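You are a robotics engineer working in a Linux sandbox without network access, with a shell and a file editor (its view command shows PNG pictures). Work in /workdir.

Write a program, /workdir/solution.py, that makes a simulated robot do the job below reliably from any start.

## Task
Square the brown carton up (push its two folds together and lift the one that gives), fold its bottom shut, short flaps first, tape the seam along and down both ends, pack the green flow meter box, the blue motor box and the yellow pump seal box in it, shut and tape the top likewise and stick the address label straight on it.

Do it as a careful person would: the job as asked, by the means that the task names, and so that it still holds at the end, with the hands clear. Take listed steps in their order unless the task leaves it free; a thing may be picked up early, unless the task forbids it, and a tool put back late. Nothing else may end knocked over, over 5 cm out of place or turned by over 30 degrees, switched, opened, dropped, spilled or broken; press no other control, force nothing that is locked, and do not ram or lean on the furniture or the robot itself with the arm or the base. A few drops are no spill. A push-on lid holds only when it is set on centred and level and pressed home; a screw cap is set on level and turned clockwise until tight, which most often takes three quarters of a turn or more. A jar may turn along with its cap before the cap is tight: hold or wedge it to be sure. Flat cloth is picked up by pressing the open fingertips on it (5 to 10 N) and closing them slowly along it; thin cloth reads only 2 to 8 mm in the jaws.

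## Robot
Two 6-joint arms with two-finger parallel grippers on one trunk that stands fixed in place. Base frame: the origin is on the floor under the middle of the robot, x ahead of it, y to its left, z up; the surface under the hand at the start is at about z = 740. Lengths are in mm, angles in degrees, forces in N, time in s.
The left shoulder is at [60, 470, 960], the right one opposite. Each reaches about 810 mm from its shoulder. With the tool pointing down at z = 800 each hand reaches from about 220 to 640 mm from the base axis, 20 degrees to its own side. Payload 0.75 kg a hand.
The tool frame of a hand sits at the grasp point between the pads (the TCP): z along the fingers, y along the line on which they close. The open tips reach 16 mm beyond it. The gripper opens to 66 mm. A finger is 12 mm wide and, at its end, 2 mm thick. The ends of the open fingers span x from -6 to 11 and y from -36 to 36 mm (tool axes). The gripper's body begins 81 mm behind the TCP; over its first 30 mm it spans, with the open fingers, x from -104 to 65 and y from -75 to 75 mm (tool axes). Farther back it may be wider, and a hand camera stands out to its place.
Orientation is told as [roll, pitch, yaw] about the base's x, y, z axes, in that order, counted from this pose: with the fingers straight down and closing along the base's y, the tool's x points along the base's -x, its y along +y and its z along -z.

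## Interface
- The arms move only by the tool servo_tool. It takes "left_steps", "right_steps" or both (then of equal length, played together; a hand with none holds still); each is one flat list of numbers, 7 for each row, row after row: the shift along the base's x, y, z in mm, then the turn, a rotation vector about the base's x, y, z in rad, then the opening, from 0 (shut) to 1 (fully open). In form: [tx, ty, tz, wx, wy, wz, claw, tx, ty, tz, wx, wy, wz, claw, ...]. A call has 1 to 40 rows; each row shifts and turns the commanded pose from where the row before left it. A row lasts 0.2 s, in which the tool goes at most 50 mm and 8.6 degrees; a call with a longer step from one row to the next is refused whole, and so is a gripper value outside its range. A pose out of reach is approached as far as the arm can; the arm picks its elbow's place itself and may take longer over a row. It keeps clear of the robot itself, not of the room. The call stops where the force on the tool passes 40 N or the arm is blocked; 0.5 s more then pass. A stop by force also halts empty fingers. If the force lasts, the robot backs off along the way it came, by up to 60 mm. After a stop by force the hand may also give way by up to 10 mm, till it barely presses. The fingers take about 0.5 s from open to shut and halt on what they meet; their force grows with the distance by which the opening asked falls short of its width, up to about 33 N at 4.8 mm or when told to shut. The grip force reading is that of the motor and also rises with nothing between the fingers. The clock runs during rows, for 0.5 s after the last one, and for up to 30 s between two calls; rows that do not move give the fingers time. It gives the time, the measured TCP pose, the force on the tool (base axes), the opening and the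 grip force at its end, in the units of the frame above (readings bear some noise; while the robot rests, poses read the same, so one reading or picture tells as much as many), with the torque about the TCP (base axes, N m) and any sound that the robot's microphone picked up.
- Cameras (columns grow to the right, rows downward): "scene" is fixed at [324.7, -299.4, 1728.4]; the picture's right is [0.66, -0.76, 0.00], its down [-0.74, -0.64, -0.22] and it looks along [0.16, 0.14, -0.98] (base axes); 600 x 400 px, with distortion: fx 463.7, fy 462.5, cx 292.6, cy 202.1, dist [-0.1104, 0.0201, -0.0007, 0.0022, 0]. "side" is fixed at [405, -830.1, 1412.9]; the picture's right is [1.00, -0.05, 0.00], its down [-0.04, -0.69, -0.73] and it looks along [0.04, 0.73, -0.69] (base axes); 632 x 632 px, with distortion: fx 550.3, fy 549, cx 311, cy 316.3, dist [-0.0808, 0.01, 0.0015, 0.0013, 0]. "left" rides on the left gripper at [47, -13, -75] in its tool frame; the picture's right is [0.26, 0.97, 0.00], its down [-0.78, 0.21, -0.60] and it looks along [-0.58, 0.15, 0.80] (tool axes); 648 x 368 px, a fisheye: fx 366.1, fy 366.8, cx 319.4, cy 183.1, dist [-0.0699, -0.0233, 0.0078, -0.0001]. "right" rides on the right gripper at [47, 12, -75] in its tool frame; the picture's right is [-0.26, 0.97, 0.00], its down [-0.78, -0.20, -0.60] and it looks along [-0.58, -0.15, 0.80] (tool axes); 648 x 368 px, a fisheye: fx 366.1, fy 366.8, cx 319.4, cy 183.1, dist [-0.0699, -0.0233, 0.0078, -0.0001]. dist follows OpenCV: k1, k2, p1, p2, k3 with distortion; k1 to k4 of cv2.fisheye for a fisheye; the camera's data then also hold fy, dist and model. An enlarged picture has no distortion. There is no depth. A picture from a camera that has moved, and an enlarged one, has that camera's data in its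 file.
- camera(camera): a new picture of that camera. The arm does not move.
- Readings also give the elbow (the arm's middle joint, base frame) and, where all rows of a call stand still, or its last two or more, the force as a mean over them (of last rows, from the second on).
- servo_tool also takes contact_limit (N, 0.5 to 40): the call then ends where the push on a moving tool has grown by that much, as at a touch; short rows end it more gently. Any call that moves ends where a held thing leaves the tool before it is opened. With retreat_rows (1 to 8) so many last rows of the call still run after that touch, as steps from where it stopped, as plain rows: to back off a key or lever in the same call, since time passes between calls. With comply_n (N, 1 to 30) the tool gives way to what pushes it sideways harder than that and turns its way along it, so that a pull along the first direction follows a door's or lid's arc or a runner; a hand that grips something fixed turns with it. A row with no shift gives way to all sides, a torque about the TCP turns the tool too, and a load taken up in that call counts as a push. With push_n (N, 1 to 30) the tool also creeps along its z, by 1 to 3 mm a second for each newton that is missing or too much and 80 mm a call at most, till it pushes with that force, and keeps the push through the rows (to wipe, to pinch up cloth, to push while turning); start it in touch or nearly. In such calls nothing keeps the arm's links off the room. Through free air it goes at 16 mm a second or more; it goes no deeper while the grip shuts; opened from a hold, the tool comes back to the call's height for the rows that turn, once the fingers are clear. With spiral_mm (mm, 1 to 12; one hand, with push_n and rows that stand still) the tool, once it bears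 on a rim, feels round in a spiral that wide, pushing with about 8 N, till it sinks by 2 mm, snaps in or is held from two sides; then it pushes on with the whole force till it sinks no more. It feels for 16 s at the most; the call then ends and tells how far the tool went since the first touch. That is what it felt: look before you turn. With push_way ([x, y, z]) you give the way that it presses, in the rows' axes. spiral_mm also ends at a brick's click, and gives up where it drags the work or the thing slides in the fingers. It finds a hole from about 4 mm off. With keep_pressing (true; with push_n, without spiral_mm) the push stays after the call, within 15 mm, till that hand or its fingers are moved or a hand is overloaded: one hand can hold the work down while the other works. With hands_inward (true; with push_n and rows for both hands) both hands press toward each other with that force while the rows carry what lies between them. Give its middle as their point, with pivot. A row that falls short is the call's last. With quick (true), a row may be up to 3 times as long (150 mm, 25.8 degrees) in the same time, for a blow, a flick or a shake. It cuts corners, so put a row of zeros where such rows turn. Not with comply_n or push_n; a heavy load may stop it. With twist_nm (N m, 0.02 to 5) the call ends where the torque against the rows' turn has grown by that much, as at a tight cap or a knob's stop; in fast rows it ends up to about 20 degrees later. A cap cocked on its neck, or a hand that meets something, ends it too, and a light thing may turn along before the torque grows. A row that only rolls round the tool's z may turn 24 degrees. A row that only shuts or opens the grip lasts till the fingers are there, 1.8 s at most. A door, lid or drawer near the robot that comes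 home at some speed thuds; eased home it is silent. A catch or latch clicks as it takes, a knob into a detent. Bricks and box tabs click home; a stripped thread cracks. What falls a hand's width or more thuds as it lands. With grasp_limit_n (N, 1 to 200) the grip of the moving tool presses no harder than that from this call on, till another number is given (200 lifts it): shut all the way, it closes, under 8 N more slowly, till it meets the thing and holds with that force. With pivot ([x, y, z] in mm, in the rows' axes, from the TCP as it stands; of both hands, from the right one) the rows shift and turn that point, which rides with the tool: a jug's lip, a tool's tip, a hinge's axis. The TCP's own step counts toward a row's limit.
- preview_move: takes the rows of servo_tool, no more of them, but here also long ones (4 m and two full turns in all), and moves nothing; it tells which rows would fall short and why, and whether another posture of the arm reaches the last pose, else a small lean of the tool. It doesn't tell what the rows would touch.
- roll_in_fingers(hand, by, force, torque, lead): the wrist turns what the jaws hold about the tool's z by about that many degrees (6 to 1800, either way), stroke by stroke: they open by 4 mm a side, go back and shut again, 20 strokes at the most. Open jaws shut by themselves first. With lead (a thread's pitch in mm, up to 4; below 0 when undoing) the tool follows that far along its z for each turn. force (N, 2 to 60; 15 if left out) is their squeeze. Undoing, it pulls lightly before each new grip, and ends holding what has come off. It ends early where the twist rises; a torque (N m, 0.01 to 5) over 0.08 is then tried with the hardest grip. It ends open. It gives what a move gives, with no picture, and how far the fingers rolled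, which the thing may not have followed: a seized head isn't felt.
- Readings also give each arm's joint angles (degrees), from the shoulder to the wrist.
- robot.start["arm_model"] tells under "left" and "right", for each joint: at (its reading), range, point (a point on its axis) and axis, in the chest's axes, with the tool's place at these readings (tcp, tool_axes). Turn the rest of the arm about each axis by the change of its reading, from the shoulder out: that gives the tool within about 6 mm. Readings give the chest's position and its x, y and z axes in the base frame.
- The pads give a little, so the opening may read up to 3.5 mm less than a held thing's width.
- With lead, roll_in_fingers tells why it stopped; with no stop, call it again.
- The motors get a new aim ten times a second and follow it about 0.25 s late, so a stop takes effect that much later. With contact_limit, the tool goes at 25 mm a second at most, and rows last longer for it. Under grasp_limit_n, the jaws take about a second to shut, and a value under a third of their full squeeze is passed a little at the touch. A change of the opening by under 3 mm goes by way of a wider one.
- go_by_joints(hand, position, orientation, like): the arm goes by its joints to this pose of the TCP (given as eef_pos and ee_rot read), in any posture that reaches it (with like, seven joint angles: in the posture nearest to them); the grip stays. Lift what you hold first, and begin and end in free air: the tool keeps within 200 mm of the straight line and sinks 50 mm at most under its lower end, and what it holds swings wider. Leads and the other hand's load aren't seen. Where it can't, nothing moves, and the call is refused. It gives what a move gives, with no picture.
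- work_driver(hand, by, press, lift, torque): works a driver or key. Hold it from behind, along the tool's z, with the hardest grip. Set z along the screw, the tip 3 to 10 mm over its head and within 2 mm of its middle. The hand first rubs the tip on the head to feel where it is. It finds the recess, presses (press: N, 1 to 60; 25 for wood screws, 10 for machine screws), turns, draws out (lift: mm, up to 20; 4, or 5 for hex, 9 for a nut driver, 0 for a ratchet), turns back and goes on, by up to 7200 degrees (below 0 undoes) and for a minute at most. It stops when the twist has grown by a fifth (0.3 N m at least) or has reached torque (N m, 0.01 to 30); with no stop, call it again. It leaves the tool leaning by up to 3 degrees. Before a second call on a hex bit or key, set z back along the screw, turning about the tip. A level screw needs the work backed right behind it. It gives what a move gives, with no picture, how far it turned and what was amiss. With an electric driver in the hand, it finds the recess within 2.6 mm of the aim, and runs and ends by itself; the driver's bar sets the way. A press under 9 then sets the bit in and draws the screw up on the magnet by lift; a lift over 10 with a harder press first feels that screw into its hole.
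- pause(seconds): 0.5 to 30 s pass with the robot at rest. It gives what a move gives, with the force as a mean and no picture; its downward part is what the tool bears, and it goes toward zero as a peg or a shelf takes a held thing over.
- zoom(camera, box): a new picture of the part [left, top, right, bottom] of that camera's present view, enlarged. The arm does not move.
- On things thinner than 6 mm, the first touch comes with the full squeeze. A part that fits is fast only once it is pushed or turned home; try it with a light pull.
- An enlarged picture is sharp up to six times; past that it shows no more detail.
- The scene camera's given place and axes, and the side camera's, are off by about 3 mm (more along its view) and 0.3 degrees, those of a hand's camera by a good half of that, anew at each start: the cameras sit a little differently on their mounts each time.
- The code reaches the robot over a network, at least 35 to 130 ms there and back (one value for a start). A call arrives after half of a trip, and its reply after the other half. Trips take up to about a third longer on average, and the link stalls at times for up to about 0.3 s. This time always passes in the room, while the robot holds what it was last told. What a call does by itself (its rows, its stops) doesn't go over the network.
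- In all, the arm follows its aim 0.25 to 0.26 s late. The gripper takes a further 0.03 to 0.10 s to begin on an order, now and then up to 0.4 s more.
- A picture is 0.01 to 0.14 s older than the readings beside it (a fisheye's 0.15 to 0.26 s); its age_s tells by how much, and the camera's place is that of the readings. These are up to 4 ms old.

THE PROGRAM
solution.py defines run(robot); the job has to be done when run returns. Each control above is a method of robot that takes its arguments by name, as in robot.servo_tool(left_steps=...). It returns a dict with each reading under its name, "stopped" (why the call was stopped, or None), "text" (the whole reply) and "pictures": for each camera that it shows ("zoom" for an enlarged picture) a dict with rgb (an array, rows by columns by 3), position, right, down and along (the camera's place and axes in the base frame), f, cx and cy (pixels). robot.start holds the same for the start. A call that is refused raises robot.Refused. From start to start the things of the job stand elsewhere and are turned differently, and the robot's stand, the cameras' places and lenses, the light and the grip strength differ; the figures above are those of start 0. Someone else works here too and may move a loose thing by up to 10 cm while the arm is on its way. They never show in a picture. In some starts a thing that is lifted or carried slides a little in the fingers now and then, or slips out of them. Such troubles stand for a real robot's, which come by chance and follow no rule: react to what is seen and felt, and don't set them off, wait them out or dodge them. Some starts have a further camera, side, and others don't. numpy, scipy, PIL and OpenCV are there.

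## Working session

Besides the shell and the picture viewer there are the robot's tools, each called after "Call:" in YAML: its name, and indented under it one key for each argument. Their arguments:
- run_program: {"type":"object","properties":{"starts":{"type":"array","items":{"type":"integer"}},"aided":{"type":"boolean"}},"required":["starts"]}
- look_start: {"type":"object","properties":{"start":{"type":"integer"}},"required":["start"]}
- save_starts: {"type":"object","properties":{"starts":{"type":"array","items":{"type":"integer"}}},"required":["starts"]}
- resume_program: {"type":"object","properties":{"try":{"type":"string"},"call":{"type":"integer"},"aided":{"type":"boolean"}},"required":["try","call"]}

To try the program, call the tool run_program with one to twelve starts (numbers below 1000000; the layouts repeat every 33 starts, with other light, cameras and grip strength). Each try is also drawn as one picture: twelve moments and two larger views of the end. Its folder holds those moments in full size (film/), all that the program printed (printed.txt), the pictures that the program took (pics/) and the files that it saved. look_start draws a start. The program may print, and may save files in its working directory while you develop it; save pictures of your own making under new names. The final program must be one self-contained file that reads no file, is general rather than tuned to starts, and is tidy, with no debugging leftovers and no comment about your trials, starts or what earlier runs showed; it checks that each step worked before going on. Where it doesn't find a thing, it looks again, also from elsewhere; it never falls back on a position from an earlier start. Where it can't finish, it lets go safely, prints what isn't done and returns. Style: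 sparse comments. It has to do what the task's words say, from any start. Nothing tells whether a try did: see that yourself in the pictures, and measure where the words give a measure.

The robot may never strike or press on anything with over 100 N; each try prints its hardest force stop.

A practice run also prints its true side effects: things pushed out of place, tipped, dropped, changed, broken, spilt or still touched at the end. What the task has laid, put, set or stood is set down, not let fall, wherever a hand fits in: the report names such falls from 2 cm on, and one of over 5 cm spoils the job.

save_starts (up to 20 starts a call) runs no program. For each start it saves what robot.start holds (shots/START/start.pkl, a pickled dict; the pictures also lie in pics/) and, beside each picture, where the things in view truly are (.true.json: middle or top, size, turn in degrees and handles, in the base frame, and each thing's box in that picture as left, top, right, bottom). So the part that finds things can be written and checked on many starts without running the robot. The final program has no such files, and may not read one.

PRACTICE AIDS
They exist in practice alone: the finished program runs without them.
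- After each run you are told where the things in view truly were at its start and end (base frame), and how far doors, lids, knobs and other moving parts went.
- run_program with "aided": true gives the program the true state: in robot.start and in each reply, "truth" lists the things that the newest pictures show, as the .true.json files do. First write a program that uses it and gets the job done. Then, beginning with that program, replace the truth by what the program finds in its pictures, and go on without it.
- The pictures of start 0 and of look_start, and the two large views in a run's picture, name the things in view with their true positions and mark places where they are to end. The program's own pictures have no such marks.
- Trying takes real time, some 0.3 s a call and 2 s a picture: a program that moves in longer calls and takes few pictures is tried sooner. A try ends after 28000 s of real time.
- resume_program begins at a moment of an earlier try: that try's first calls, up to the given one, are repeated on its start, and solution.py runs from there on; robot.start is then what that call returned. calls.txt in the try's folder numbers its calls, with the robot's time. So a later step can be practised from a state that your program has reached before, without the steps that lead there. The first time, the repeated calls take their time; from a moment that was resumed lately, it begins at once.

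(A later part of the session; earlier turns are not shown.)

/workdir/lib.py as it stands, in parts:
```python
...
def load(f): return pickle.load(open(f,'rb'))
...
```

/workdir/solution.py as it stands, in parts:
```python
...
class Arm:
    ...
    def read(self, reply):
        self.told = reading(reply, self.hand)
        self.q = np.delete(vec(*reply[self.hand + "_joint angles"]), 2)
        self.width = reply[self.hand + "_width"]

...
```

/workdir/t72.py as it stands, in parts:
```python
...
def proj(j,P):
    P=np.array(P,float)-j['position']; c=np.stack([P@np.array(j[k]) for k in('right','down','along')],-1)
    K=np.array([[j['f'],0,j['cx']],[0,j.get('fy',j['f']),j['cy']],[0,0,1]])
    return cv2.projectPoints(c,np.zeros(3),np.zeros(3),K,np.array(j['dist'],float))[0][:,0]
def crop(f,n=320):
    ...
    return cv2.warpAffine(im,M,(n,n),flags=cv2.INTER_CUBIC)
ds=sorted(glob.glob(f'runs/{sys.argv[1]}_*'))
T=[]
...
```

Call:
run_program:
  starts: [277,397,402,405,408,412,415,419]
  aided: true

```text
start 277: the program ran to its end; ended at 1458 s after 776 calls; force stops 0; side effects: none; picture: runs/098_start277/film.png
truly, at the start (base frame, mm): brown carton middle [440.0, -105.0, 742.0], turned -63.0 degrees; green flow meter box middle [477.0, 271.0, 759.0], turned 38.0 degrees; brown carton inside top [401.0, -125.0, 823.0], turned -63.0 degrees; blue motor box middle [335.0, 105.0, 760.0], turned 118.0 degrees; yellow pump seal box middle [474.0, 127.0, 754.0], turned -67.0 degrees; address label middle [599.0, 174.0, 815.0], turned -78.0 degrees; brown carton left bottom flap middle [351.0, -122.0, 748.0], turned to 0.0 degrees (shut 90.0, open 0.0); brown carton front bottom flap middle [359.0, -146.0, 742.0], turned to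 0.0 degrees (shut 90.0, open 0.0); brown carton left wall middle [429.0, -82.0, 748.0], turned to 2.0 degrees (shut 90.0, open 0.0); label feeder middle [631.0, 181.0, 777.0], turned -78.0 degrees; brown carton left top flap middle [507.0, -42.0, 748.0], turned to 0.0 degrees (shut 90.0, open 0.0); brown carton front top flap middle [521.0, -63.0, 742.0], turned to 0.0 degrees (shut 90.0, open 0.0); brown carton back bottom flap middle [432.0, -289.0, 751.0], turned to 0.0 degrees (shut 90.0, open 0.0); brown carton back wall middle [513.0, -247.0, 751.0], turned to 178.0 degrees (shut 90.0, open 0.0); brown carton right bottom flap middle [447.0, -309.0, 745.0], turned to -0.0 degrees (shut 90.0, open 0.0); brown carton right wall middle [525.0, -269.0, 745.0], turned to 2.0 degrees (shut 90.0, open 0.0)
truly, at the end (base frame, mm): brown carton middle [432.0, -64.0, 792.0], turned -29.0 degrees; green flow meter box middle [450.0, -127.0, 766.0], turned -26.0 degrees; brown carton inside top [393.0, -135.0, 748.0], turned -29.0 degrees; blue motor box middle [378.0, -92.0, 767.0], turned -118.0 degrees; yellow pump seal box middle [402.0, -193.0, 761.0], turned 148.0 degrees; address label middle [412.0, -115.0, 846.0], turned -119.0 degrees; red tape gun middle [526.0, -522.0, 769.0], turned 10.0 degrees
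truly, parts that move: brown carton left bottom flap turns from 90 (shut) to 0 (open) degrees: 0 at the start, 0 to 141.3 on the way, 89.7 at the end; brown carton front bottom flap turns from 90 (shut) to 0 (open) degrees: 0 at the start, -1.5 to 90.3 on the way, 90 at the end; brown carton left wall turns from 90 (shut) to 0 (open) degrees: 2 at the start, 2 to 135 on the way, 90.2 at the end; brown carton left top flap turns from 90 (shut) to 0 (open) degrees: 0 at the start, 0 to 128.9 on the way, 90 at the end; brown carton front top flap turns from 90 (shut) to 0 (open) degrees: 0 at the start, -58.8 to 90.3 on the way, 90.3 at the end; brown carton back bottom flap turns from 90 (shut) to 0 (open) degrees: 0 at the start, -2.4 to 90.3 on the way, 90 at the end; brown carton back wall turns from 90 (shut) to 0 (open) degrees: 178 at the start, 45 to 178 on the way, 89.8 at the end; brown carton right bottom flap turns from 90 (shut) to 0 (open) degrees: -0 at the start, -0 to 140 on the way, 89.7 at the end
tape Slipped('a thing slipped out of the fingers')

start 397: the program ran to its end; ended at 944 s after 534 calls; force stops 0; side effects: none; picture: runs/098_start397/film.png
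truly, at the start (base frame, mm): brown carton middle [402.0, -171.0, 742.0], turned -79.0 degrees; green flow meter box middle [396.0, 104.0, 759.0], turned 21.0 degrees; brown carton inside top [358.0, -180.0, 823.0], turned -79.0 degrees; blue motor box middle [530.0, -28.0, 760.0], turned 134.0 degrees; yellow pump seal box middle [386.0, 12.0, 754.0], turned -7.0 degrees; address label middle [553.0, 104.0, 815.0], turned -104.0 degrees; brown carton back bottom flap middle [343.0, -346.0, 751.0], turned to 0.0 degrees (shut 90.0, open 0.0); brown carton back wall middle [432.0, -328.0, 751.0], turned to 178.0 degrees (shut 90.0, open 0.0); brown carton front bottom flap middle [312.0, -189.0, 742.0], turned to 0.0 degrees (shut 90.0, open 0.0); brown carton left bottom flap middle [311.0, -163.0, 748.0], turned to 0.0 degrees (shut 90.0, open 0.0); brown carton left wall middle [397.0, -147.0, 748.0], turned to 2.0 degrees (shut 90.0, open 0.0); brown carton back top flap middle [522.0, -311.0, 751.0], turned to 0.0 degrees (shut 90.0, open 0.0); brown carton front top flap middle [491.0, -154.0, 742.0], turned to 0.0 degrees (shut 90.0, open 0.0); brown carton left top flap middle [483.0, -130.0, 748.0], turned to 0.0 degrees (shut 90.0, open 0.0); label feeder middle [585.0, 96.0, 777.0], turned -104.0 degrees; red tape gun middle [415.0, -589.0, 769.0], turned 13.0 degrees
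truly, at the end (base frame, mm): brown carton middle [423.0, -51.0, 792.0], turned -32.0 degrees; green flow meter box middle [439.0, -106.0, 766.0], turned -29.0 degrees; brown carton inside top [380.0, -120.0, 748.0], turned -32.0 degrees; blue motor box middle [364.0, -64.0, 767.0], turned 58.0 degrees; yellow pump seal box middle [386.0, -173.0, 761.0], turned -33.0 degrees; address label middle [399.0, -96.0, 845.0], turned -121.0 degrees; red tape gun middle [423.0, -592.0, 769.0], turned 10.0 degrees
truly, parts that move: brown carton back bottom flap turns from 90 (shut) to 0 (open) degrees: 0 at the start, -2.9 to 90.3 on the way, 90 at the end; brown carton back wall turns from 90 (shut) to 0 (open) degrees: 178 at the start, 45 to 178 on the way, 89.8 at the end; brown carton front bottom flap turns from 90 (shut) to 0 (open) degrees: 0 at the start, 0 to 90.3 on the way, 90 at the end; brown carton left bottom flap turns from 90 (shut) to 0 (open) degrees: 0 at the start, 0 to 141 on the way, 89.7 at the end; brown carton left wall turns from 90 (shut) to 0 (open) degrees: 2 at the start, 2 to 135 on the way, 90.2 at the end; brown carton back top flap turns from 90 (shut) to 0 (open) degrees: 0 at the start, -55.1 to 90.3 on the way, 90.1 at the end; brown carton front top flap turns from 90 (shut) to 0 (open) degrees: 0 at the start, -62.2 to 90.3 on the way, 90.3 at the end; brown carton left top flap turns from 90 (shut) to 0 (open) degrees: 0 at the start, 0 to 129 on the way, 90 at the end

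start 402: the program ran to its end; ended at 1069 s after 557 calls; force stops 0; side effects: none; picture: runs/098_start402/film.png
truly, at the start (base frame, mm): brown carton middle [480.0, -130.0, 742.0], turned -90.0 degrees; green flow meter box middle [340.0, 173.0, 759.0], turned 74.0 degrees; brown carton inside top [435.0, -130.0, 823.0], turned -90.0 degrees; blue motor box middle [580.0, 19.0, 760.0], turned 104.0 degrees; yellow pump seal box middle [415.0, 55.0, 754.0], turned 104.0 degrees; address label middle [568.0, 160.0, 815.0], turned -90.0 degrees; brown carton back bottom flap middle [389.0, -290.0, 751.0], turned to 0.0 degrees (shut 90.0, open 0.0); label feeder middle [601.0, 160.0, 777.0], turned -90.0 degrees; brown carton front bottom flap middle [389.0, -130.0, 742.0], turned to 0.0 degrees (shut 90.0, open 0.0); brown carton right bottom flap middle [393.0, -315.0, 745.0], turned to -0.0 degrees (shut 90.0, open 0.0); brown carton left bottom flap middle [393.0, -105.0, 748.0], turned to 0.0 degrees (shut 90.0, open 0.0); brown carton back wall middle [480.0, -290.0, 751.0], turned to 178.0 degrees (shut 90.0, open 0.0); brown carton right wall middle [480.0, -315.0, 745.0], turned to 2.0 degrees (shut 90.0, open 0.0); brown carton left wall middle [480.0, -105.0, 748.0], turned to 2.0 degrees (shut 90.0, open 0.0); brown carton back top flap middle [571.0, -290.0, 751.0], turned to 0.0 degrees (shut 90.0, open 0.0); brown carton right top flap middle [567.0, -315.0, 745.0], turned to -0.0 degrees (shut 90.0, open 0.0)
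truly, at the end (base frame, mm): brown carton middle [434.0, -50.0, 792.0], turned -31.0 degrees; green flow meter box middle [446.0, -106.0, 766.0], turned -31.0 degrees; brown carton inside top [392.0, -121.0, 748.0], turned -31.0 degrees; blue motor box middle [375.0, -70.0, 767.0], turned -122.0 degrees; yellow pump seal box middle [398.0, -177.0, 761.0], turned -34.0 degrees; address label middle [408.0, -95.0, 845.0], turned -119.0 degrees; red tape gun middle [510.0, -565.0, 769.0], turned 8.0 degrees
truly, parts that move: brown carton back bottom flap turns from 90 (shut) to 0 (open) degrees: 0 at the start, -2.6 to 90.3 on the way, 90 at the end; brown carton front bottom flap turns from 90 (shut) to 0 (open) degrees: 0 at the start, 0 to 90.3 on the way, 90 at the end; brown carton right bottom flap turns from 90 (shut) to 0 (open) degrees: -0 at the start, -0 to 140.6 on the way, 89.7 at the end; brown carton left bottom flap turns from 90 (shut) to 0 (open) degrees: 0 at the start, 0 to 141.1 on the way, 89.7 at the end; brown carton back wall turns from 90 (shut) to 0 (open) degrees: 178 at the start, 45 to 178 on the way, 89.9 at the end; brown carton right wall turns from 90 (shut) to 0 (open) degrees: 2 at the start, 2 to 135 on the way, 90.1 at the end; brown carton left wall turns from 90 (shut) to 0 (open) degrees: 2 at the start, 2 to 135 on the way, 90.1 at the end; brown carton back top flap turns from 90 (shut) to 0 (open) degrees: 0 at the start, -57 to 90.3 on the way, 90 at the end
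square_up Trouble('the carton does not open and stay square')

start 405: the program ran to its end; ended at 1120 s after 610 calls; force stops 0; side effects: none; picture: runs/098_start405/film.png
truly, at the start (base frame, mm): brown carton middle [480.0, -195.0, 742.0], turned -57.0 degrees; green flow meter box middle [349.0, 56.0, 759.0], turned -45.0 degrees; brown carton inside top [443.0, -220.0, 823.0], turned -57.0 degrees; blue motor box middle [308.0, -64.0, 760.0], turned 152.0 degrees; yellow pump seal box middle [332.0, 190.0, 754.0], turned 12.0 degrees; address label middle [537.0, 99.0, 815.0], turned -66.0 degrees; label feeder middle [567.0, 112.0, 777.0], turned -66.0 degrees; brown carton left bottom flap middle [393.0, -222.0, 748.0], turned to 0.0 degrees (shut 90.0, open 0.0); brown carton front bottom flap middle [403.0, -245.0, 742.0], turned to 0.0 degrees (shut 90.0, open 0.0); brown carton left wall middle [466.0, -174.0, 748.0], turned to 2.0 degrees (shut 90.0, open 0.0); brown carton left top flap middle [540.0, -127.0, 748.0], turned to 0.0 degrees (shut 90.0, open 0.0); brown carton front top flap middle [556.0, -145.0, 742.0], turned to 0.0 degrees (shut 90.0, open 0.0); brown carton back bottom flap middle [491.0, -379.0, 751.0], turned to 0.0 degrees (shut 90.0, open 0.0)
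truly, at the end (base frame, mm): brown carton middle [416.0, -68.0, 792.0], turned -30.0 degrees; green flow meter box middle [442.0, -134.0, 766.0], turned 147.0 degrees; blue motor box middle [361.0, -78.0, 767.0], turned 58.0 degrees; yellow pump seal box middle [393.0, -206.0, 761.0], turned -32.0 degrees; address label middle [392.0, -116.0, 845.0], turned -119.0 degrees; red tape gun middle [502.0, -635.0, 769.0], turned -16.0 degrees; torn diaphragm middle [370.0, 860.0, 748.0], turned -90.0 degrees
truly, parts that move: brown carton left bottom flap turns from 90 (shut) to 0 (open) degrees: 0 at the start, 0 to 141.1 on the way, 89.7 at the end; brown carton front bottom flap turns from 90 (shut) to 0 (open) degrees: 0 at the start, -1.5 to 90.3 on the way, 90 at the end; brown carton left wall turns from 90 (shut) to 0 (open) degrees: 2 at the start, 2 to 135 on the way, 90.3 at the end; brown carton left top flap turns from 90 (shut) to 0 (open) degrees: 0 at the start, 0 to 128.8 on the way, 89.9 at the end; brown carton front top flap turns from 90 (shut) to 0 (open) degrees: 0 at the start, -58.9 to 90.3 on the way, 90.2 at the end; brown carton back bottom flap turns from 90 (shut) to 0 (open) degrees: 0 at the start, -2.8 to 90.3 on the way, 90 at the end; brown carton right bottom flap turns from 90 (shut) to 0 (open) degrees: -0 at the start, -0 to 140 on the way, 89.7 at the end; brown carton back wall turns from 90 (shut) to 0 (open) degrees: 178 at the start, 45 to 178 on the way, 89.7 at the end

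start 408: the program ran to its end; ended at 1134 s after 601 calls; force stops 0; side effects: none; picture: runs/098_start408/film.png
truly, at the start (base frame, mm): brown carton middle [420.0, -49.0, 742.0], turned -69.0 degrees; green flow meter box middle [399.0, 323.0, 759.0], turned -173.0 degrees; brown carton inside top [378.0, -65.0, 823.0], turned -69.0 degrees; blue motor box middle [318.0, 185.0, 760.0], turned 26.0 degrees; yellow pump seal box middle [613.0, 98.0, 754.0], turned -163.0 degrees; address label middle [594.0, 225.0, 815.0], turned -73.0 degrees; label feeder middle [625.0, 235.0, 777.0], turned -73.0 degrees; brown carton left bottom flap middle [329.0, -57.0, 748.0], turned to 0.0 degrees (shut 90.0, open 0.0); brown carton front bottom flap middle [335.0, -82.0, 742.0], turned to 0.0 degrees (shut 90.0, open 0.0); brown carton left wall middle [411.0, -26.0, 748.0], turned to 2.0 degrees (shut 90.0, open 0.0); brown carton back bottom flap middle [392.0, -231.0, 751.0], turned to 0.0 degrees (shut 90.0, open 0.0); brown carton left top flap middle [493.0, 5.0, 748.0], turned to 0.0 degrees (shut 90.0, open 0.0); brown carton right bottom flap middle [405.0, -253.0, 745.0], turned to -0.0 degrees (shut 90.0, open 0.0); brown carton back wall middle [477.0, -199.0, 751.0], turned to 178.0 degrees (shut 90.0, open 0.0); brown carton front top flap middle [505.0, -17.0, 742.0], turned to 0.0 degrees (shut 90.0, open 0.0); brown carton right wall middle [486.0, -222.0, 745.0], turned to 2.0 degrees (shut 90.0, open 0.0)
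truly, at the end (base frame, mm): brown carton middle [430.0, -63.0, 792.0], turned -30.0 degrees; green flow meter box middle [444.0, -118.0, 766.0], turned -26.0 degrees; brown carton inside top [390.0, -134.0, 748.0], turned -30.0 degrees; blue motor box middle [374.0, -84.0, 767.0], turned -31.0 degrees; yellow pump seal box middle [403.0, -193.0, 761.0], turned -31.0 degrees; address label middle [405.0, -107.0, 845.0], turned -120.0 degrees; red tape gun middle [472.0, -444.0, 769.0], turned 19.0 degrees
truly, parts that move: brown carton left bottom flap turns from 90 (shut) to 0 (open) degrees: 0 at the start, 0 to 140.4 on the way, 89.7 at the end; brown carton front bottom flap turns from 90 (shut) to 0 (open) degrees: 0 at the start, -0.6 to 90.3 on the way, 90 at the end; brown carton left wall turns from 90 (shut) to 0 (open) degrees: 2 at the start, 2 to 135 on the way, 89.5 at the end; brown carton back bottom flap turns from 90 (shut) to 0 (open) degrees: 0 at the start, -3.5 to 90.3 on the way, 90 at the end; brown carton left top flap turns from 90 (shut) to 0 (open) degrees: 0 at the start, 0 to 129 on the way, 90 at the end; brown carton right bottom flap turns from 90 (shut) to 0 (open) degrees: -0 at the start, -0 to 140.2 on the way, 89.7 at the end; brown carton back wall turns from 90 (shut) to 0 (open) degrees: 178 at the start, 45 to 178 on the way, 90.5 at the end; brown carton front top flap turns from 90 (shut) to 0 (open) degrees: 0 at the start, -61.8 to 90.3 on the way, 90.3 at the end

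start 412: the program ran to its end; ended at 1146 s after 598 calls; force stops 0; side effects: none; picture: runs/098_start412/film.png
truly, at the start (base frame, mm): brown carton middle [501.0, -217.0, 742.0], turned -101.0 degrees; green flow meter box middle [382.0, 229.0, 759.0], turned 31.0 degrees; brown carton inside top [457.0, -208.0, 823.0], turned -101.0 degrees; blue motor box middle [415.0, 3.0, 760.0], turned -127.0 degrees; yellow pump seal box middle [579.0, 0.0, 754.0], turned 169.0 degrees; address label middle [596.0, 201.0, 815.0], turned -112.0 degrees; brown carton left bottom flap middle [420.0, -175.0, 748.0], turned to 0.0 degrees (shut 90.0, open 0.0); brown carton front bottom flap middle [411.0, -199.0, 742.0], turned to 0.0 degrees (shut 90.0, open 0.0); brown carton back bottom flap middle [381.0, -356.0, 751.0], turned to 0.0 degrees (shut 90.0, open 0.0); brown carton left wall middle [505.0, -192.0, 748.0], turned to 2.0 degrees (shut 90.0, open 0.0); brown carton back wall middle [470.0, -373.0, 751.0], turned to 178.0 degrees (shut 90.0, open 0.0); brown carton left top flap middle [591.0, -209.0, 748.0], turned to 0.0 degrees (shut 90.0, open 0.0); brown carton front top flap middle [590.0, -234.0, 742.0], turned to 0.0 degrees (shut 90.0, open 0.0); brown carton back top flap middle [560.0, -391.0, 751.0], turned to 0.0 degrees (shut 90.0, open 0.0); label feeder middle [626.0, 188.0, 777.0], turned -112.0 degrees; red tape gun middle [464.0, -561.0, 769.0], turned 12.0 degrees
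truly, at the end (base frame, mm): brown carton middle [438.0, -47.0, 792.0], turned -32.0 degrees; green flow meter box middle [448.0, -101.0, 766.0], turned -31.0 degrees; blue motor box middle [387.0, -55.0, 767.0], turned -123.0 degrees; yellow pump seal box middle [384.0, -164.0, 760.0], turned 144.0 degrees; address label middle [408.0, -91.0, 845.0], turned -126.0 degrees; red tape gun middle [473.0, -558.0, 769.0], turned 9.0 degrees
truly, parts that move: brown carton left bottom flap turns from 90 (shut) to 0 (open) degrees: 0 at the start, 0 to 141.4 on the way, 89.7 at the end; brown carton front bottom flap turns from 90 (shut) to 0 (open) degrees: 0 at the start, -0.7 to 90.3 on the way, 90 at the end; brown carton back bottom flap turns from 90 (shut) to 0 (open) degrees: 0 at the start, -2.8 to 90.3 on the way, 90 at the end; brown carton left wall turns from 90 (shut) to 0 (open) degrees: 2 at the start, 2 to 135 on the way, 89.5 at the end; brown carton back wall turns from 90 (shut) to 0 (open) degrees: 178 at the start, 45 to 178 on the way, 90.5 at the end; brown carton left top flap turns from 90 (shut) to 0 (open) degrees: 0 at the start, 0 to 129 on the way, 90 at the end; brown carton front top flap turns from 90 (shut) to 0 (open) degrees: 0 at the start, -61.3 to 90.3 on the way, 90.3 at the end; brown carton back top flap turns from 90 (shut) to 0 (open) degrees: 0 at the start, -50.8 to 90.3 on the way, 90.1 at the end

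start 415: the program ran to its end; ended at 1029 s after 584 calls; force stops 0; side effects: none; picture: runs/098_start415/film.png
truly, at the start (base frame, mm): brown carton middle [383.0, -273.0, 742.0], turned -79.0 degrees; green flow meter box middle [441.0, 19.0, 759.0], turned 75.0 degrees; brown carton inside top [339.0, -281.0, 823.0], turned -79.0 degrees; blue motor box middle [298.0, -30.0, 760.0], turned -116.0 degrees; yellow pump seal box middle [539.0, -86.0, 754.0], turned 55.0 degrees; address label middle [538.0, 47.0, 815.0], turned -88.0 degrees; brown carton back wall middle [414.0, -430.0, 751.0], turned to 178.0 degrees (shut 90.0, open 0.0); brown carton right wall middle [418.0, -455.0, 745.0], turned to 2.0 degrees (shut 90.0, open 0.0); brown carton back bottom flap middle [324.0, -447.0, 751.0], turned to 0.0 degrees (shut 90.0, open 0.0); brown carton right bottom flap middle [332.0, -471.0, 745.0], turned to -0.0 degrees (shut 90.0, open 0.0); brown carton back top flap middle [503.0, -413.0, 751.0], turned to 0.0 degrees (shut 90.0, open 0.0); brown carton right top flap middle [504.0, -438.0, 745.0], turned to -0.0 degrees (shut 90.0, open 0.0); brown carton left wall middle [378.0, -248.0, 748.0], turned to 2.0 degrees (shut 90.0, open 0.0); brown carton front bottom flap middle [294.0, -290.0, 742.0], turned to 0.0 degrees (shut 90.0, open 0.0); brown carton left bottom flap middle [293.0, -265.0, 748.0], turned to 0.0 degrees (shut 90.0, open 0.0); brown carton front top flap middle [473.0, -256.0, 742.0], turned to 0.0 degrees (shut 90.0, open 0.0)
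truly, at the end (base frame, mm): brown carton middle [410.0, -69.0, 792.0], turned -30.0 degrees; green flow meter box middle [426.0, -132.0, 766.0], turned -30.0 degrees; brown carton inside top [369.0, -139.0, 748.0], turned -30.0 degrees; blue motor box middle [348.0, -84.0, 767.0], turned 60.0 degrees; yellow pump seal box middle [374.0, -196.0, 761.0], turned 148.0 degrees; address label middle [385.0, -115.0, 845.0], turned -122.0 degrees; red tape gun middle [475.0, -640.0, 769.0], turned 2.0 degrees; torn diaphragm middle [370.0, 810.0, 748.0], turned -90.0 degrees
truly, parts that move: brown carton back wall turns from 90 (shut) to 0 (open) degrees: 178 at the start, 45 to 178 on the way, 90 at the end; brown carton right wall turns from 90 (shut) to 0 (open) degrees: 2 at the start, 2 to 135 on the way, 90 at the end; brown carton back bottom flap turns from 90 (shut) to 0 (open) degrees: 0 at the start, -3.1 to 90.3 on the way, 90 at the end; brown carton right bottom flap turns from 90 (shut) to 0 (open) degrees: -0 at the start, -0.1 to 140.7 on the way, 89.8 at the end; brown carton back top flap turns from 90 (shut) to 0 (open) degrees: 0 at the start, -57.4 to 90.3 on the way, 90.2 at the end; brown carton right top flap turns from 90 (shut) to 0 (open) degrees: -0 at the start, -0 to 130.7 on the way, 90 at the end; brown carton left wall turns from 90 (shut) to 0 (open) degrees: 2 at the start, 2 to 135 on the way, 90 at the end; brown carton front bottom flap turns from 90 (shut) to 0 (open) degrees: 0 at the start, -1.2 to 90.3 on the way, 90 at the end

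start 419: the program ran to its end; ended at 936 s after 526 calls; force stops 0; side effects: none; picture: runs/098_start419/film.png
truly, at the start (base frame, mm): brown carton middle [393.0, -111.0, 742.0], turned -83.0 degrees; green flow meter box middle [318.0, 151.0, 759.0], turned -5.0 degrees; brown carton inside top [349.0, -116.0, 823.0], turned -83.0 degrees; blue motor box middle [423.0, 85.0, 760.0], turned -162.0 degrees; yellow pump seal box middle [320.0, 236.0, 754.0], turned 99.0 degrees; address label middle [525.0, 134.0, 815.0], turned -110.0 degrees; brown carton left bottom flap middle [303.0, -96.0, 748.0], turned to 0.0 degrees (shut 90.0, open 0.0); brown carton front bottom flap middle [303.0, -121.0, 742.0], turned to 0.0 degrees (shut 90.0, open 0.0); brown carton left wall middle [390.0, -86.0, 748.0], turned to 2.0 degrees (shut 90.0, open 0.0); brown carton back bottom flap middle [322.0, -280.0, 751.0], turned to 0.0 degrees (shut 90.0, open 0.0); brown carton back wall middle [413.0, -269.0, 751.0], turned to 178.0 degrees (shut 90.0, open 0.0); brown carton left top flap middle [477.0, -75.0, 748.0], turned to 0.0 degrees (shut 90.0, open 0.0); brown carton front top flap middle [484.0, -100.0, 742.0], turned to 0.0 degrees (shut 90.0, open 0.0); brown carton back top flap middle [503.0, -258.0, 751.0], turned to 0.0 degrees (shut 90.0, open 0.0); label feeder middle [556.0, 123.0, 777.0], turned -110.0 degrees
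truly, at the end (base frame, mm): brown carton middle [431.0, -51.0, 792.0], turned -31.0 degrees; green flow meter box middle [447.0, -101.0, 766.0], turned -28.0 degrees; brown carton inside top [390.0, -121.0, 748.0], turned -31.0 degrees; blue motor box middle [370.0, -61.0, 767.0], turned -31.0 degrees; yellow pump seal box middle [398.0, -174.0, 761.0], turned 147.0 degrees; address label middle [407.0, -96.0, 845.0], turned -120.0 degrees; red tape gun middle [483.0, -533.0, 769.0], turned 9.0 degrees
truly, parts that move: brown carton left bottom flap turns from 90 (shut) to 0 (open) degrees: 0 at the start, 0 to 141.4 on the way, 89.7 at the end; brown carton front bottom flap turns from 90 (shut) to 0 (open) degrees: 0 at the start, 0 to 90.3 on the way, 90 at the end; brown carton left wall turns from 90 (shut) to 0 (open) degrees: 2 at the start, 2 to 135 on the way, 89.7 at the end; brown carton back bottom flap turns from 90 (shut) to 0 (open) degrees: 0 at the start, -3.4 to 90.3 on the way, 90 at the end; brown carton back wall turns from 90 (shut) to 0 (open) degrees: 178 at the start, 45 to 178 on the way, 90.3 at the end; brown carton left top flap turns from 90 (shut) to 0 (open) degrees: 0 at the start, 0 to 129 on the way, 90 at the end; brown carton front top flap turns from 90 (shut) to 0 (open) degrees: 0 at the start, -62.7 to 90.3 on the way, 90.3 at the end; brown carton back top flap turns from 90 (shut) to 0 (open) degrees: 0 at the start, -51.7 to 90.3 on the way, 90.1 at the end
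```

```bash
cd /workdir; cp main_097.py solution.py; cmp solution.py runs/097_start334/solution.py && echo "identical to the program of run 097"; for d in runs/098_*; do echo "== $d: $(cat $d/printed.txt | tr '\n' '|')  side pics: $(ls $d/pics | grep -c side.png)"; done
./py - <<'EOF'
import glob,cv2,numpy as np,json,sys
src=open('t72.py').read().split("ds=sorted")[0]; exec(src)
T=[]
for d in sorted(glob.glob('runs/098_*')):
    f=sorted(glob.glob(d+'/pics/*_scene.png'))[-1]
    a=crop(f); print(d,json.load(open(f[:-3]+'json'))['along'][2])
    hs=sorted(glob.glob(d+'/pics/*_left.png')+glob.glob(d+'/pics/*_right.png'))[-1]
    b=cv2.resize(cv2.imread(hs)[:,140:508],(320,320))
    t=np.hstack([a,b]); cv2.putText(t,d.split('start')[1],(5,22),0,.7,(0,255,255),2); T.append(t)
cv2.imwrite('v/end0.png',np.vstack([np.hstack(T[i:i+2]) for i in range(0,8,2)]))
EOF
```

```text
identical to the program of run 097
== runs/098_start277: tape Slipped('a thing slipped out of the fingers')|  side pics: 1
== runs/098_start397:   side pics: 1
== runs/098_start402: square_up Trouble('the carton does not open and stay square')|  side pics: 1
== runs/098_start405:   side pics: 1
== runs/098_start408:   side pics: 1
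== runs/098_start412:   side pics: 1
== runs/098_start415:   side pics: 1
== runs/098_start419:   side pics: 1
runs/098_start277 -0.3132
runs/098_start397 -0.9088
runs/098_start402 -0.9818
runs/098_start405 -0.332
runs/098_start408 -0.2591
runs/098_start412 -0.4092
runs/098_start415 -0.4435
runs/098_start419 -0.9708
```

View /workdir/v/end0.png

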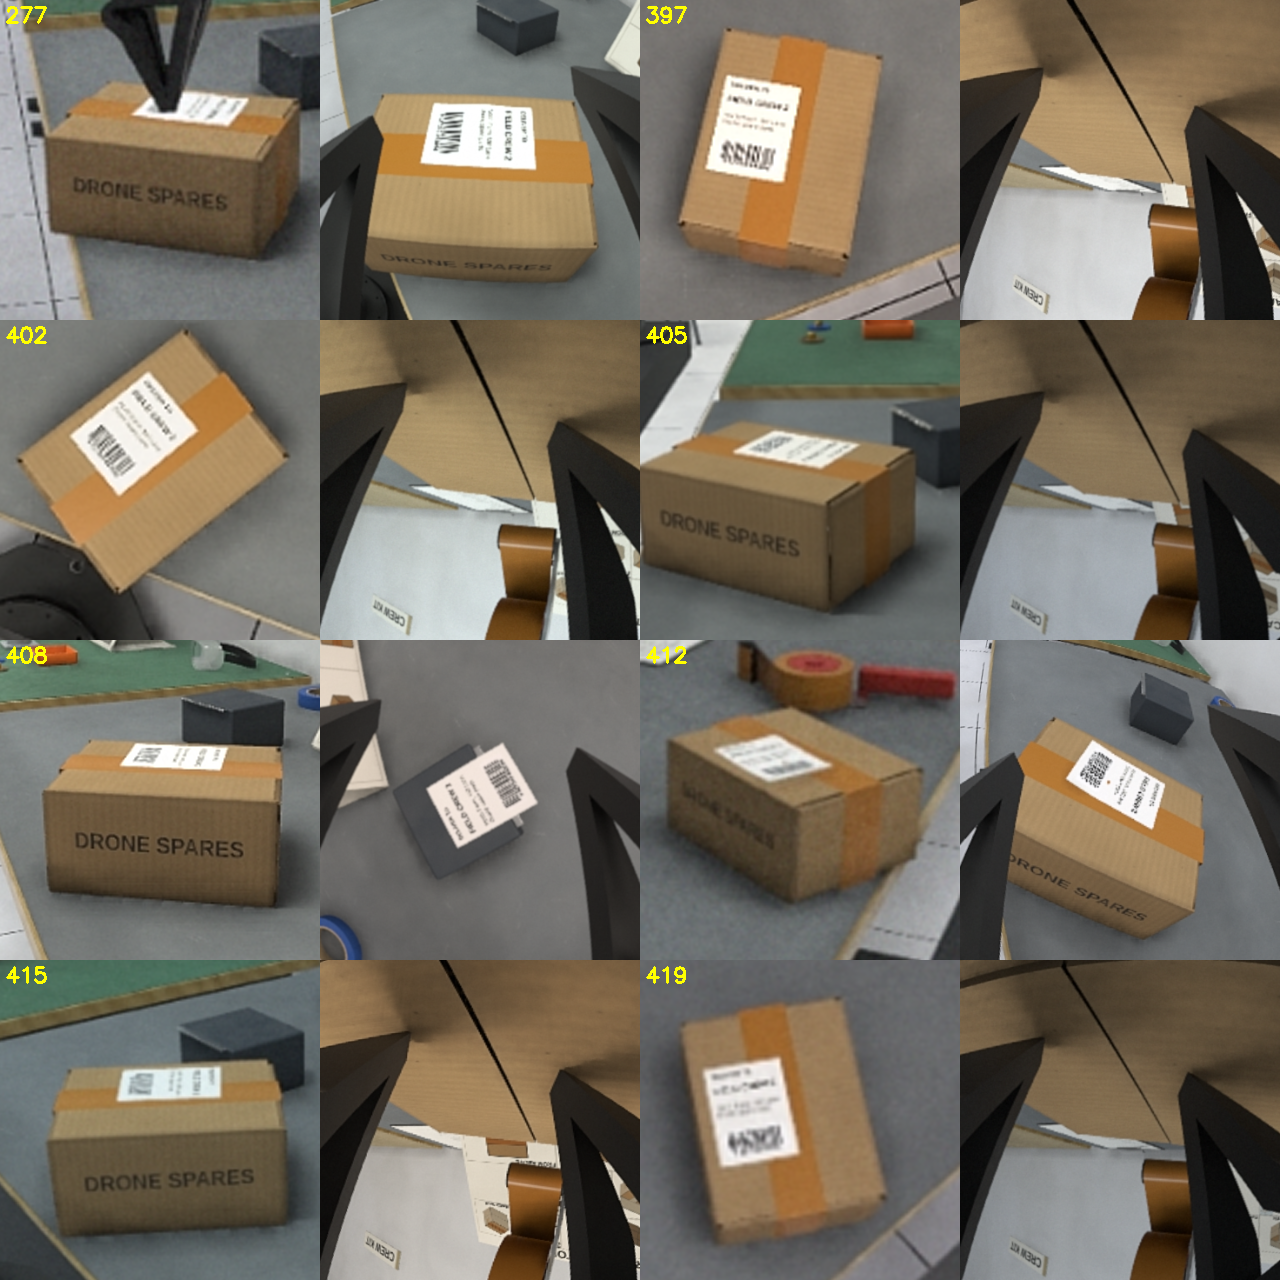

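```bash
cd /workdir; cat > t84.py <<'EOF'
import glob,cv2,numpy as np,json,sys
exec(open('t72.py').read().split("ds=sorted")[0])
def top(f,z,n=210,r=190):
    j=json.load(open(f[:-3]+'json')); im=cv2.imread(f)
    a=np.linspace(r,-r,n); P=np.stack([*np.meshgrid(400+a,-90+a,indexing='ij'),np.full((n,n),z)],-1)
    uv=proj(j,P.reshape(-1,3)).reshape(n,n,2).astype(np.float32)
    return cv2.remap(im,uv[...,0],uv[...,1],cv2.INTER_CUBIC)
def counts(im):
    h=cv2.cvtColor(im,cv2.COLOR_BGR2HSV).astype(int); H,S,V=h[...,0],h[...,1],h[...,2]
    return [int(m.sum()) for m in((H>5)&(H<20)&(S>165)&(V>100),(H>55)&(H<90)&(S>100)&(V>50),(H>98)&(H<125)&(S>140)&(V>60),(H>21)&(H<33)&(S>140)&(V>100))]
T=[]
for d in sorted(glob.glob('runs/097_*')):
    cam=min(('scene','side'),key=lambda c:json.load(open(sorted(glob.glob(f'{d}/pics/*_{c}.json'))[0]))['along'][2])
    F=sorted(glob.glob(f'{d}/pics/*_{cam}.png')); I=[top(f,810.) for f in F]; C=np.array([counts(i) for i in I])
    sc=C[:,1:].min(1); late=[i for i in range(len(F)//2,len(F)) if sc[i]>.6*sc[len(F)//2:].max()]; k=late[-1]
    gone=max(i for i in range(k) if C[i,1:].max()<25) if any(C[:k,1:].max(1)<25) else k
    b=int(np.argmax(C[:gone+1,0]*(np.arange(gone+1)>len(F)//5)))
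    t=np.hstack([top(F[b],840.),I[k]]); cv2.putText(t,d.split('start')[1],(5,20),0,.6,(0,255,255),2); T.append(t); print(d,F[b][-14:],F[k][-14:])
cv2.imwrite('v/end0.png',np.vstack([np.hstack(T[i:i+3]) for i in range(0,12,3)]))
EOF
./py t84.py
```

```text
runs/097_start334 s/000_side.png s/492_side.png
runs/097_start337 s/265_side.png s/446_side.png
runs/097_start340 s/317_side.png s/469_side.png
runs/097_start345 s/327_side.png s/469_side.png
runs/097_start347 s/348_side.png s/545_side.png
runs/097_start348 s/000_side.png s/512_side.png
runs/097_start350 s/282_side.png s/477_side.png
runs/097_start352 s/000_side.png s/475_side.png
runs/097_start354 /285_scene.png /429_scene.png
runs/097_start357 /253_scene.png /421_scene.png
runs/097_start358 /280_scene.png /444_scene.png
runs/097_start361 s/311_side.png s/424_side.png
```

View /workdir/v/end0.png

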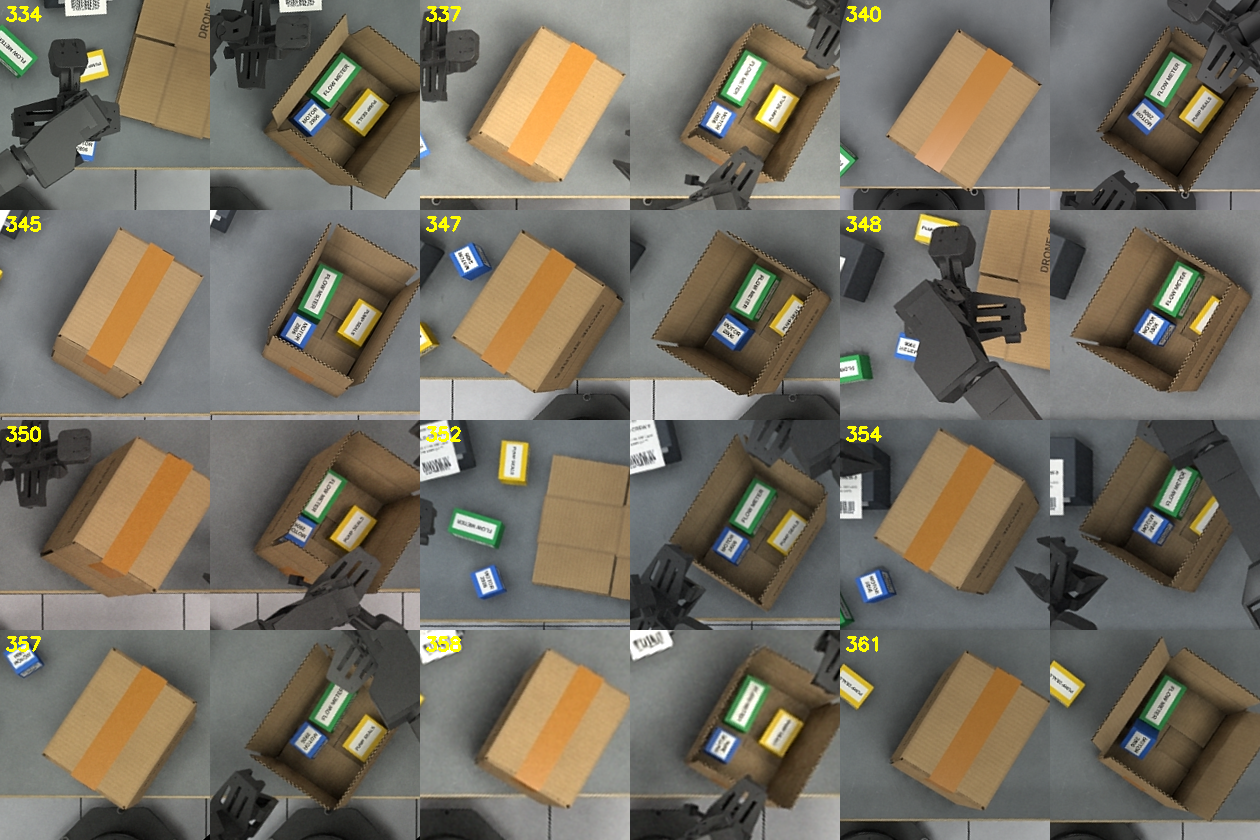

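```bash
cd /workdir; cat > t85.py <<'EOF'
exec(open('t84.py').read().split("T=[]")[0])
R=[]
for s,lo,hi in((334,270,380),(348,290,400),(352,260,370),(361,424,500)):
    F=[f for f in sorted(glob.glob(f'runs/097_start{s}/pics/*_side.png')) if lo<=int(f.split('/')[-1][:3])<=hi]
    F=[F[int(i)] for i in np.linspace(0,len(F)-1,8)]; row=[]
    for f in F:
        t=top(f,830.,160); cv2.putText(t,f'{s} {f[-12:-9]}',(3,14),0,.45,(0,255,255),1); row.append(t)
    R.append(np.hstack(row))
cv2.imwrite('v/end1.png',np.vstack(R))
EOF
./py t85.py; cmp solution.py main_097.py && echo final in place
```

```text
final in place
```

View /workdir/v/end1.png

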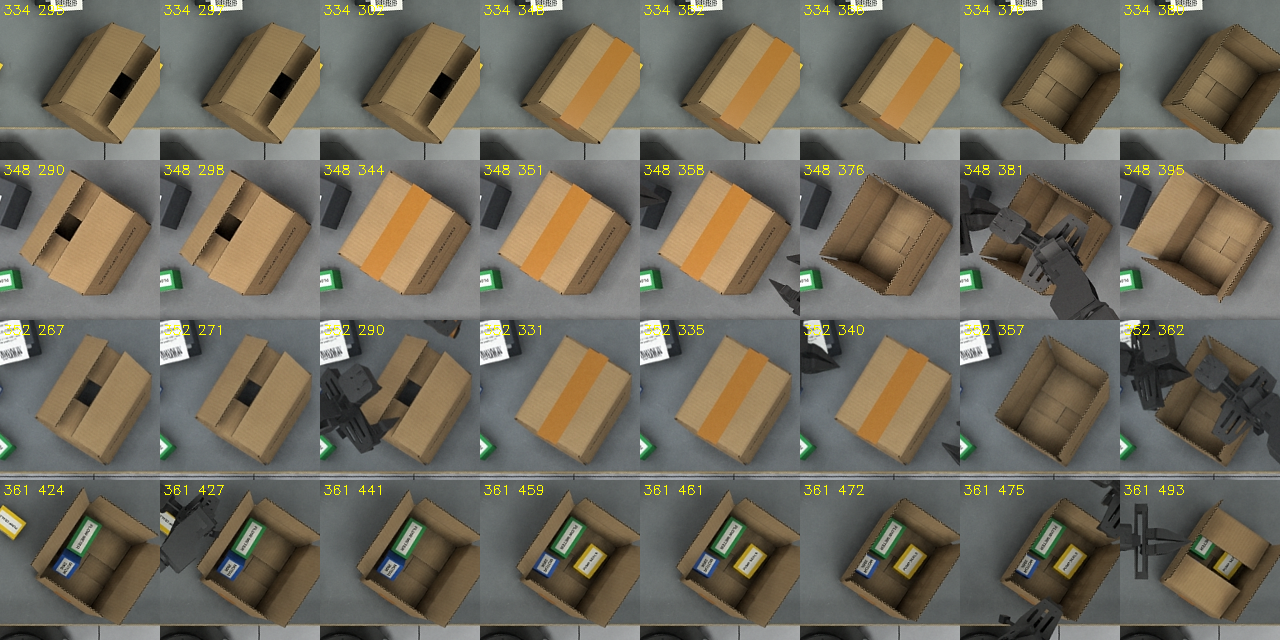

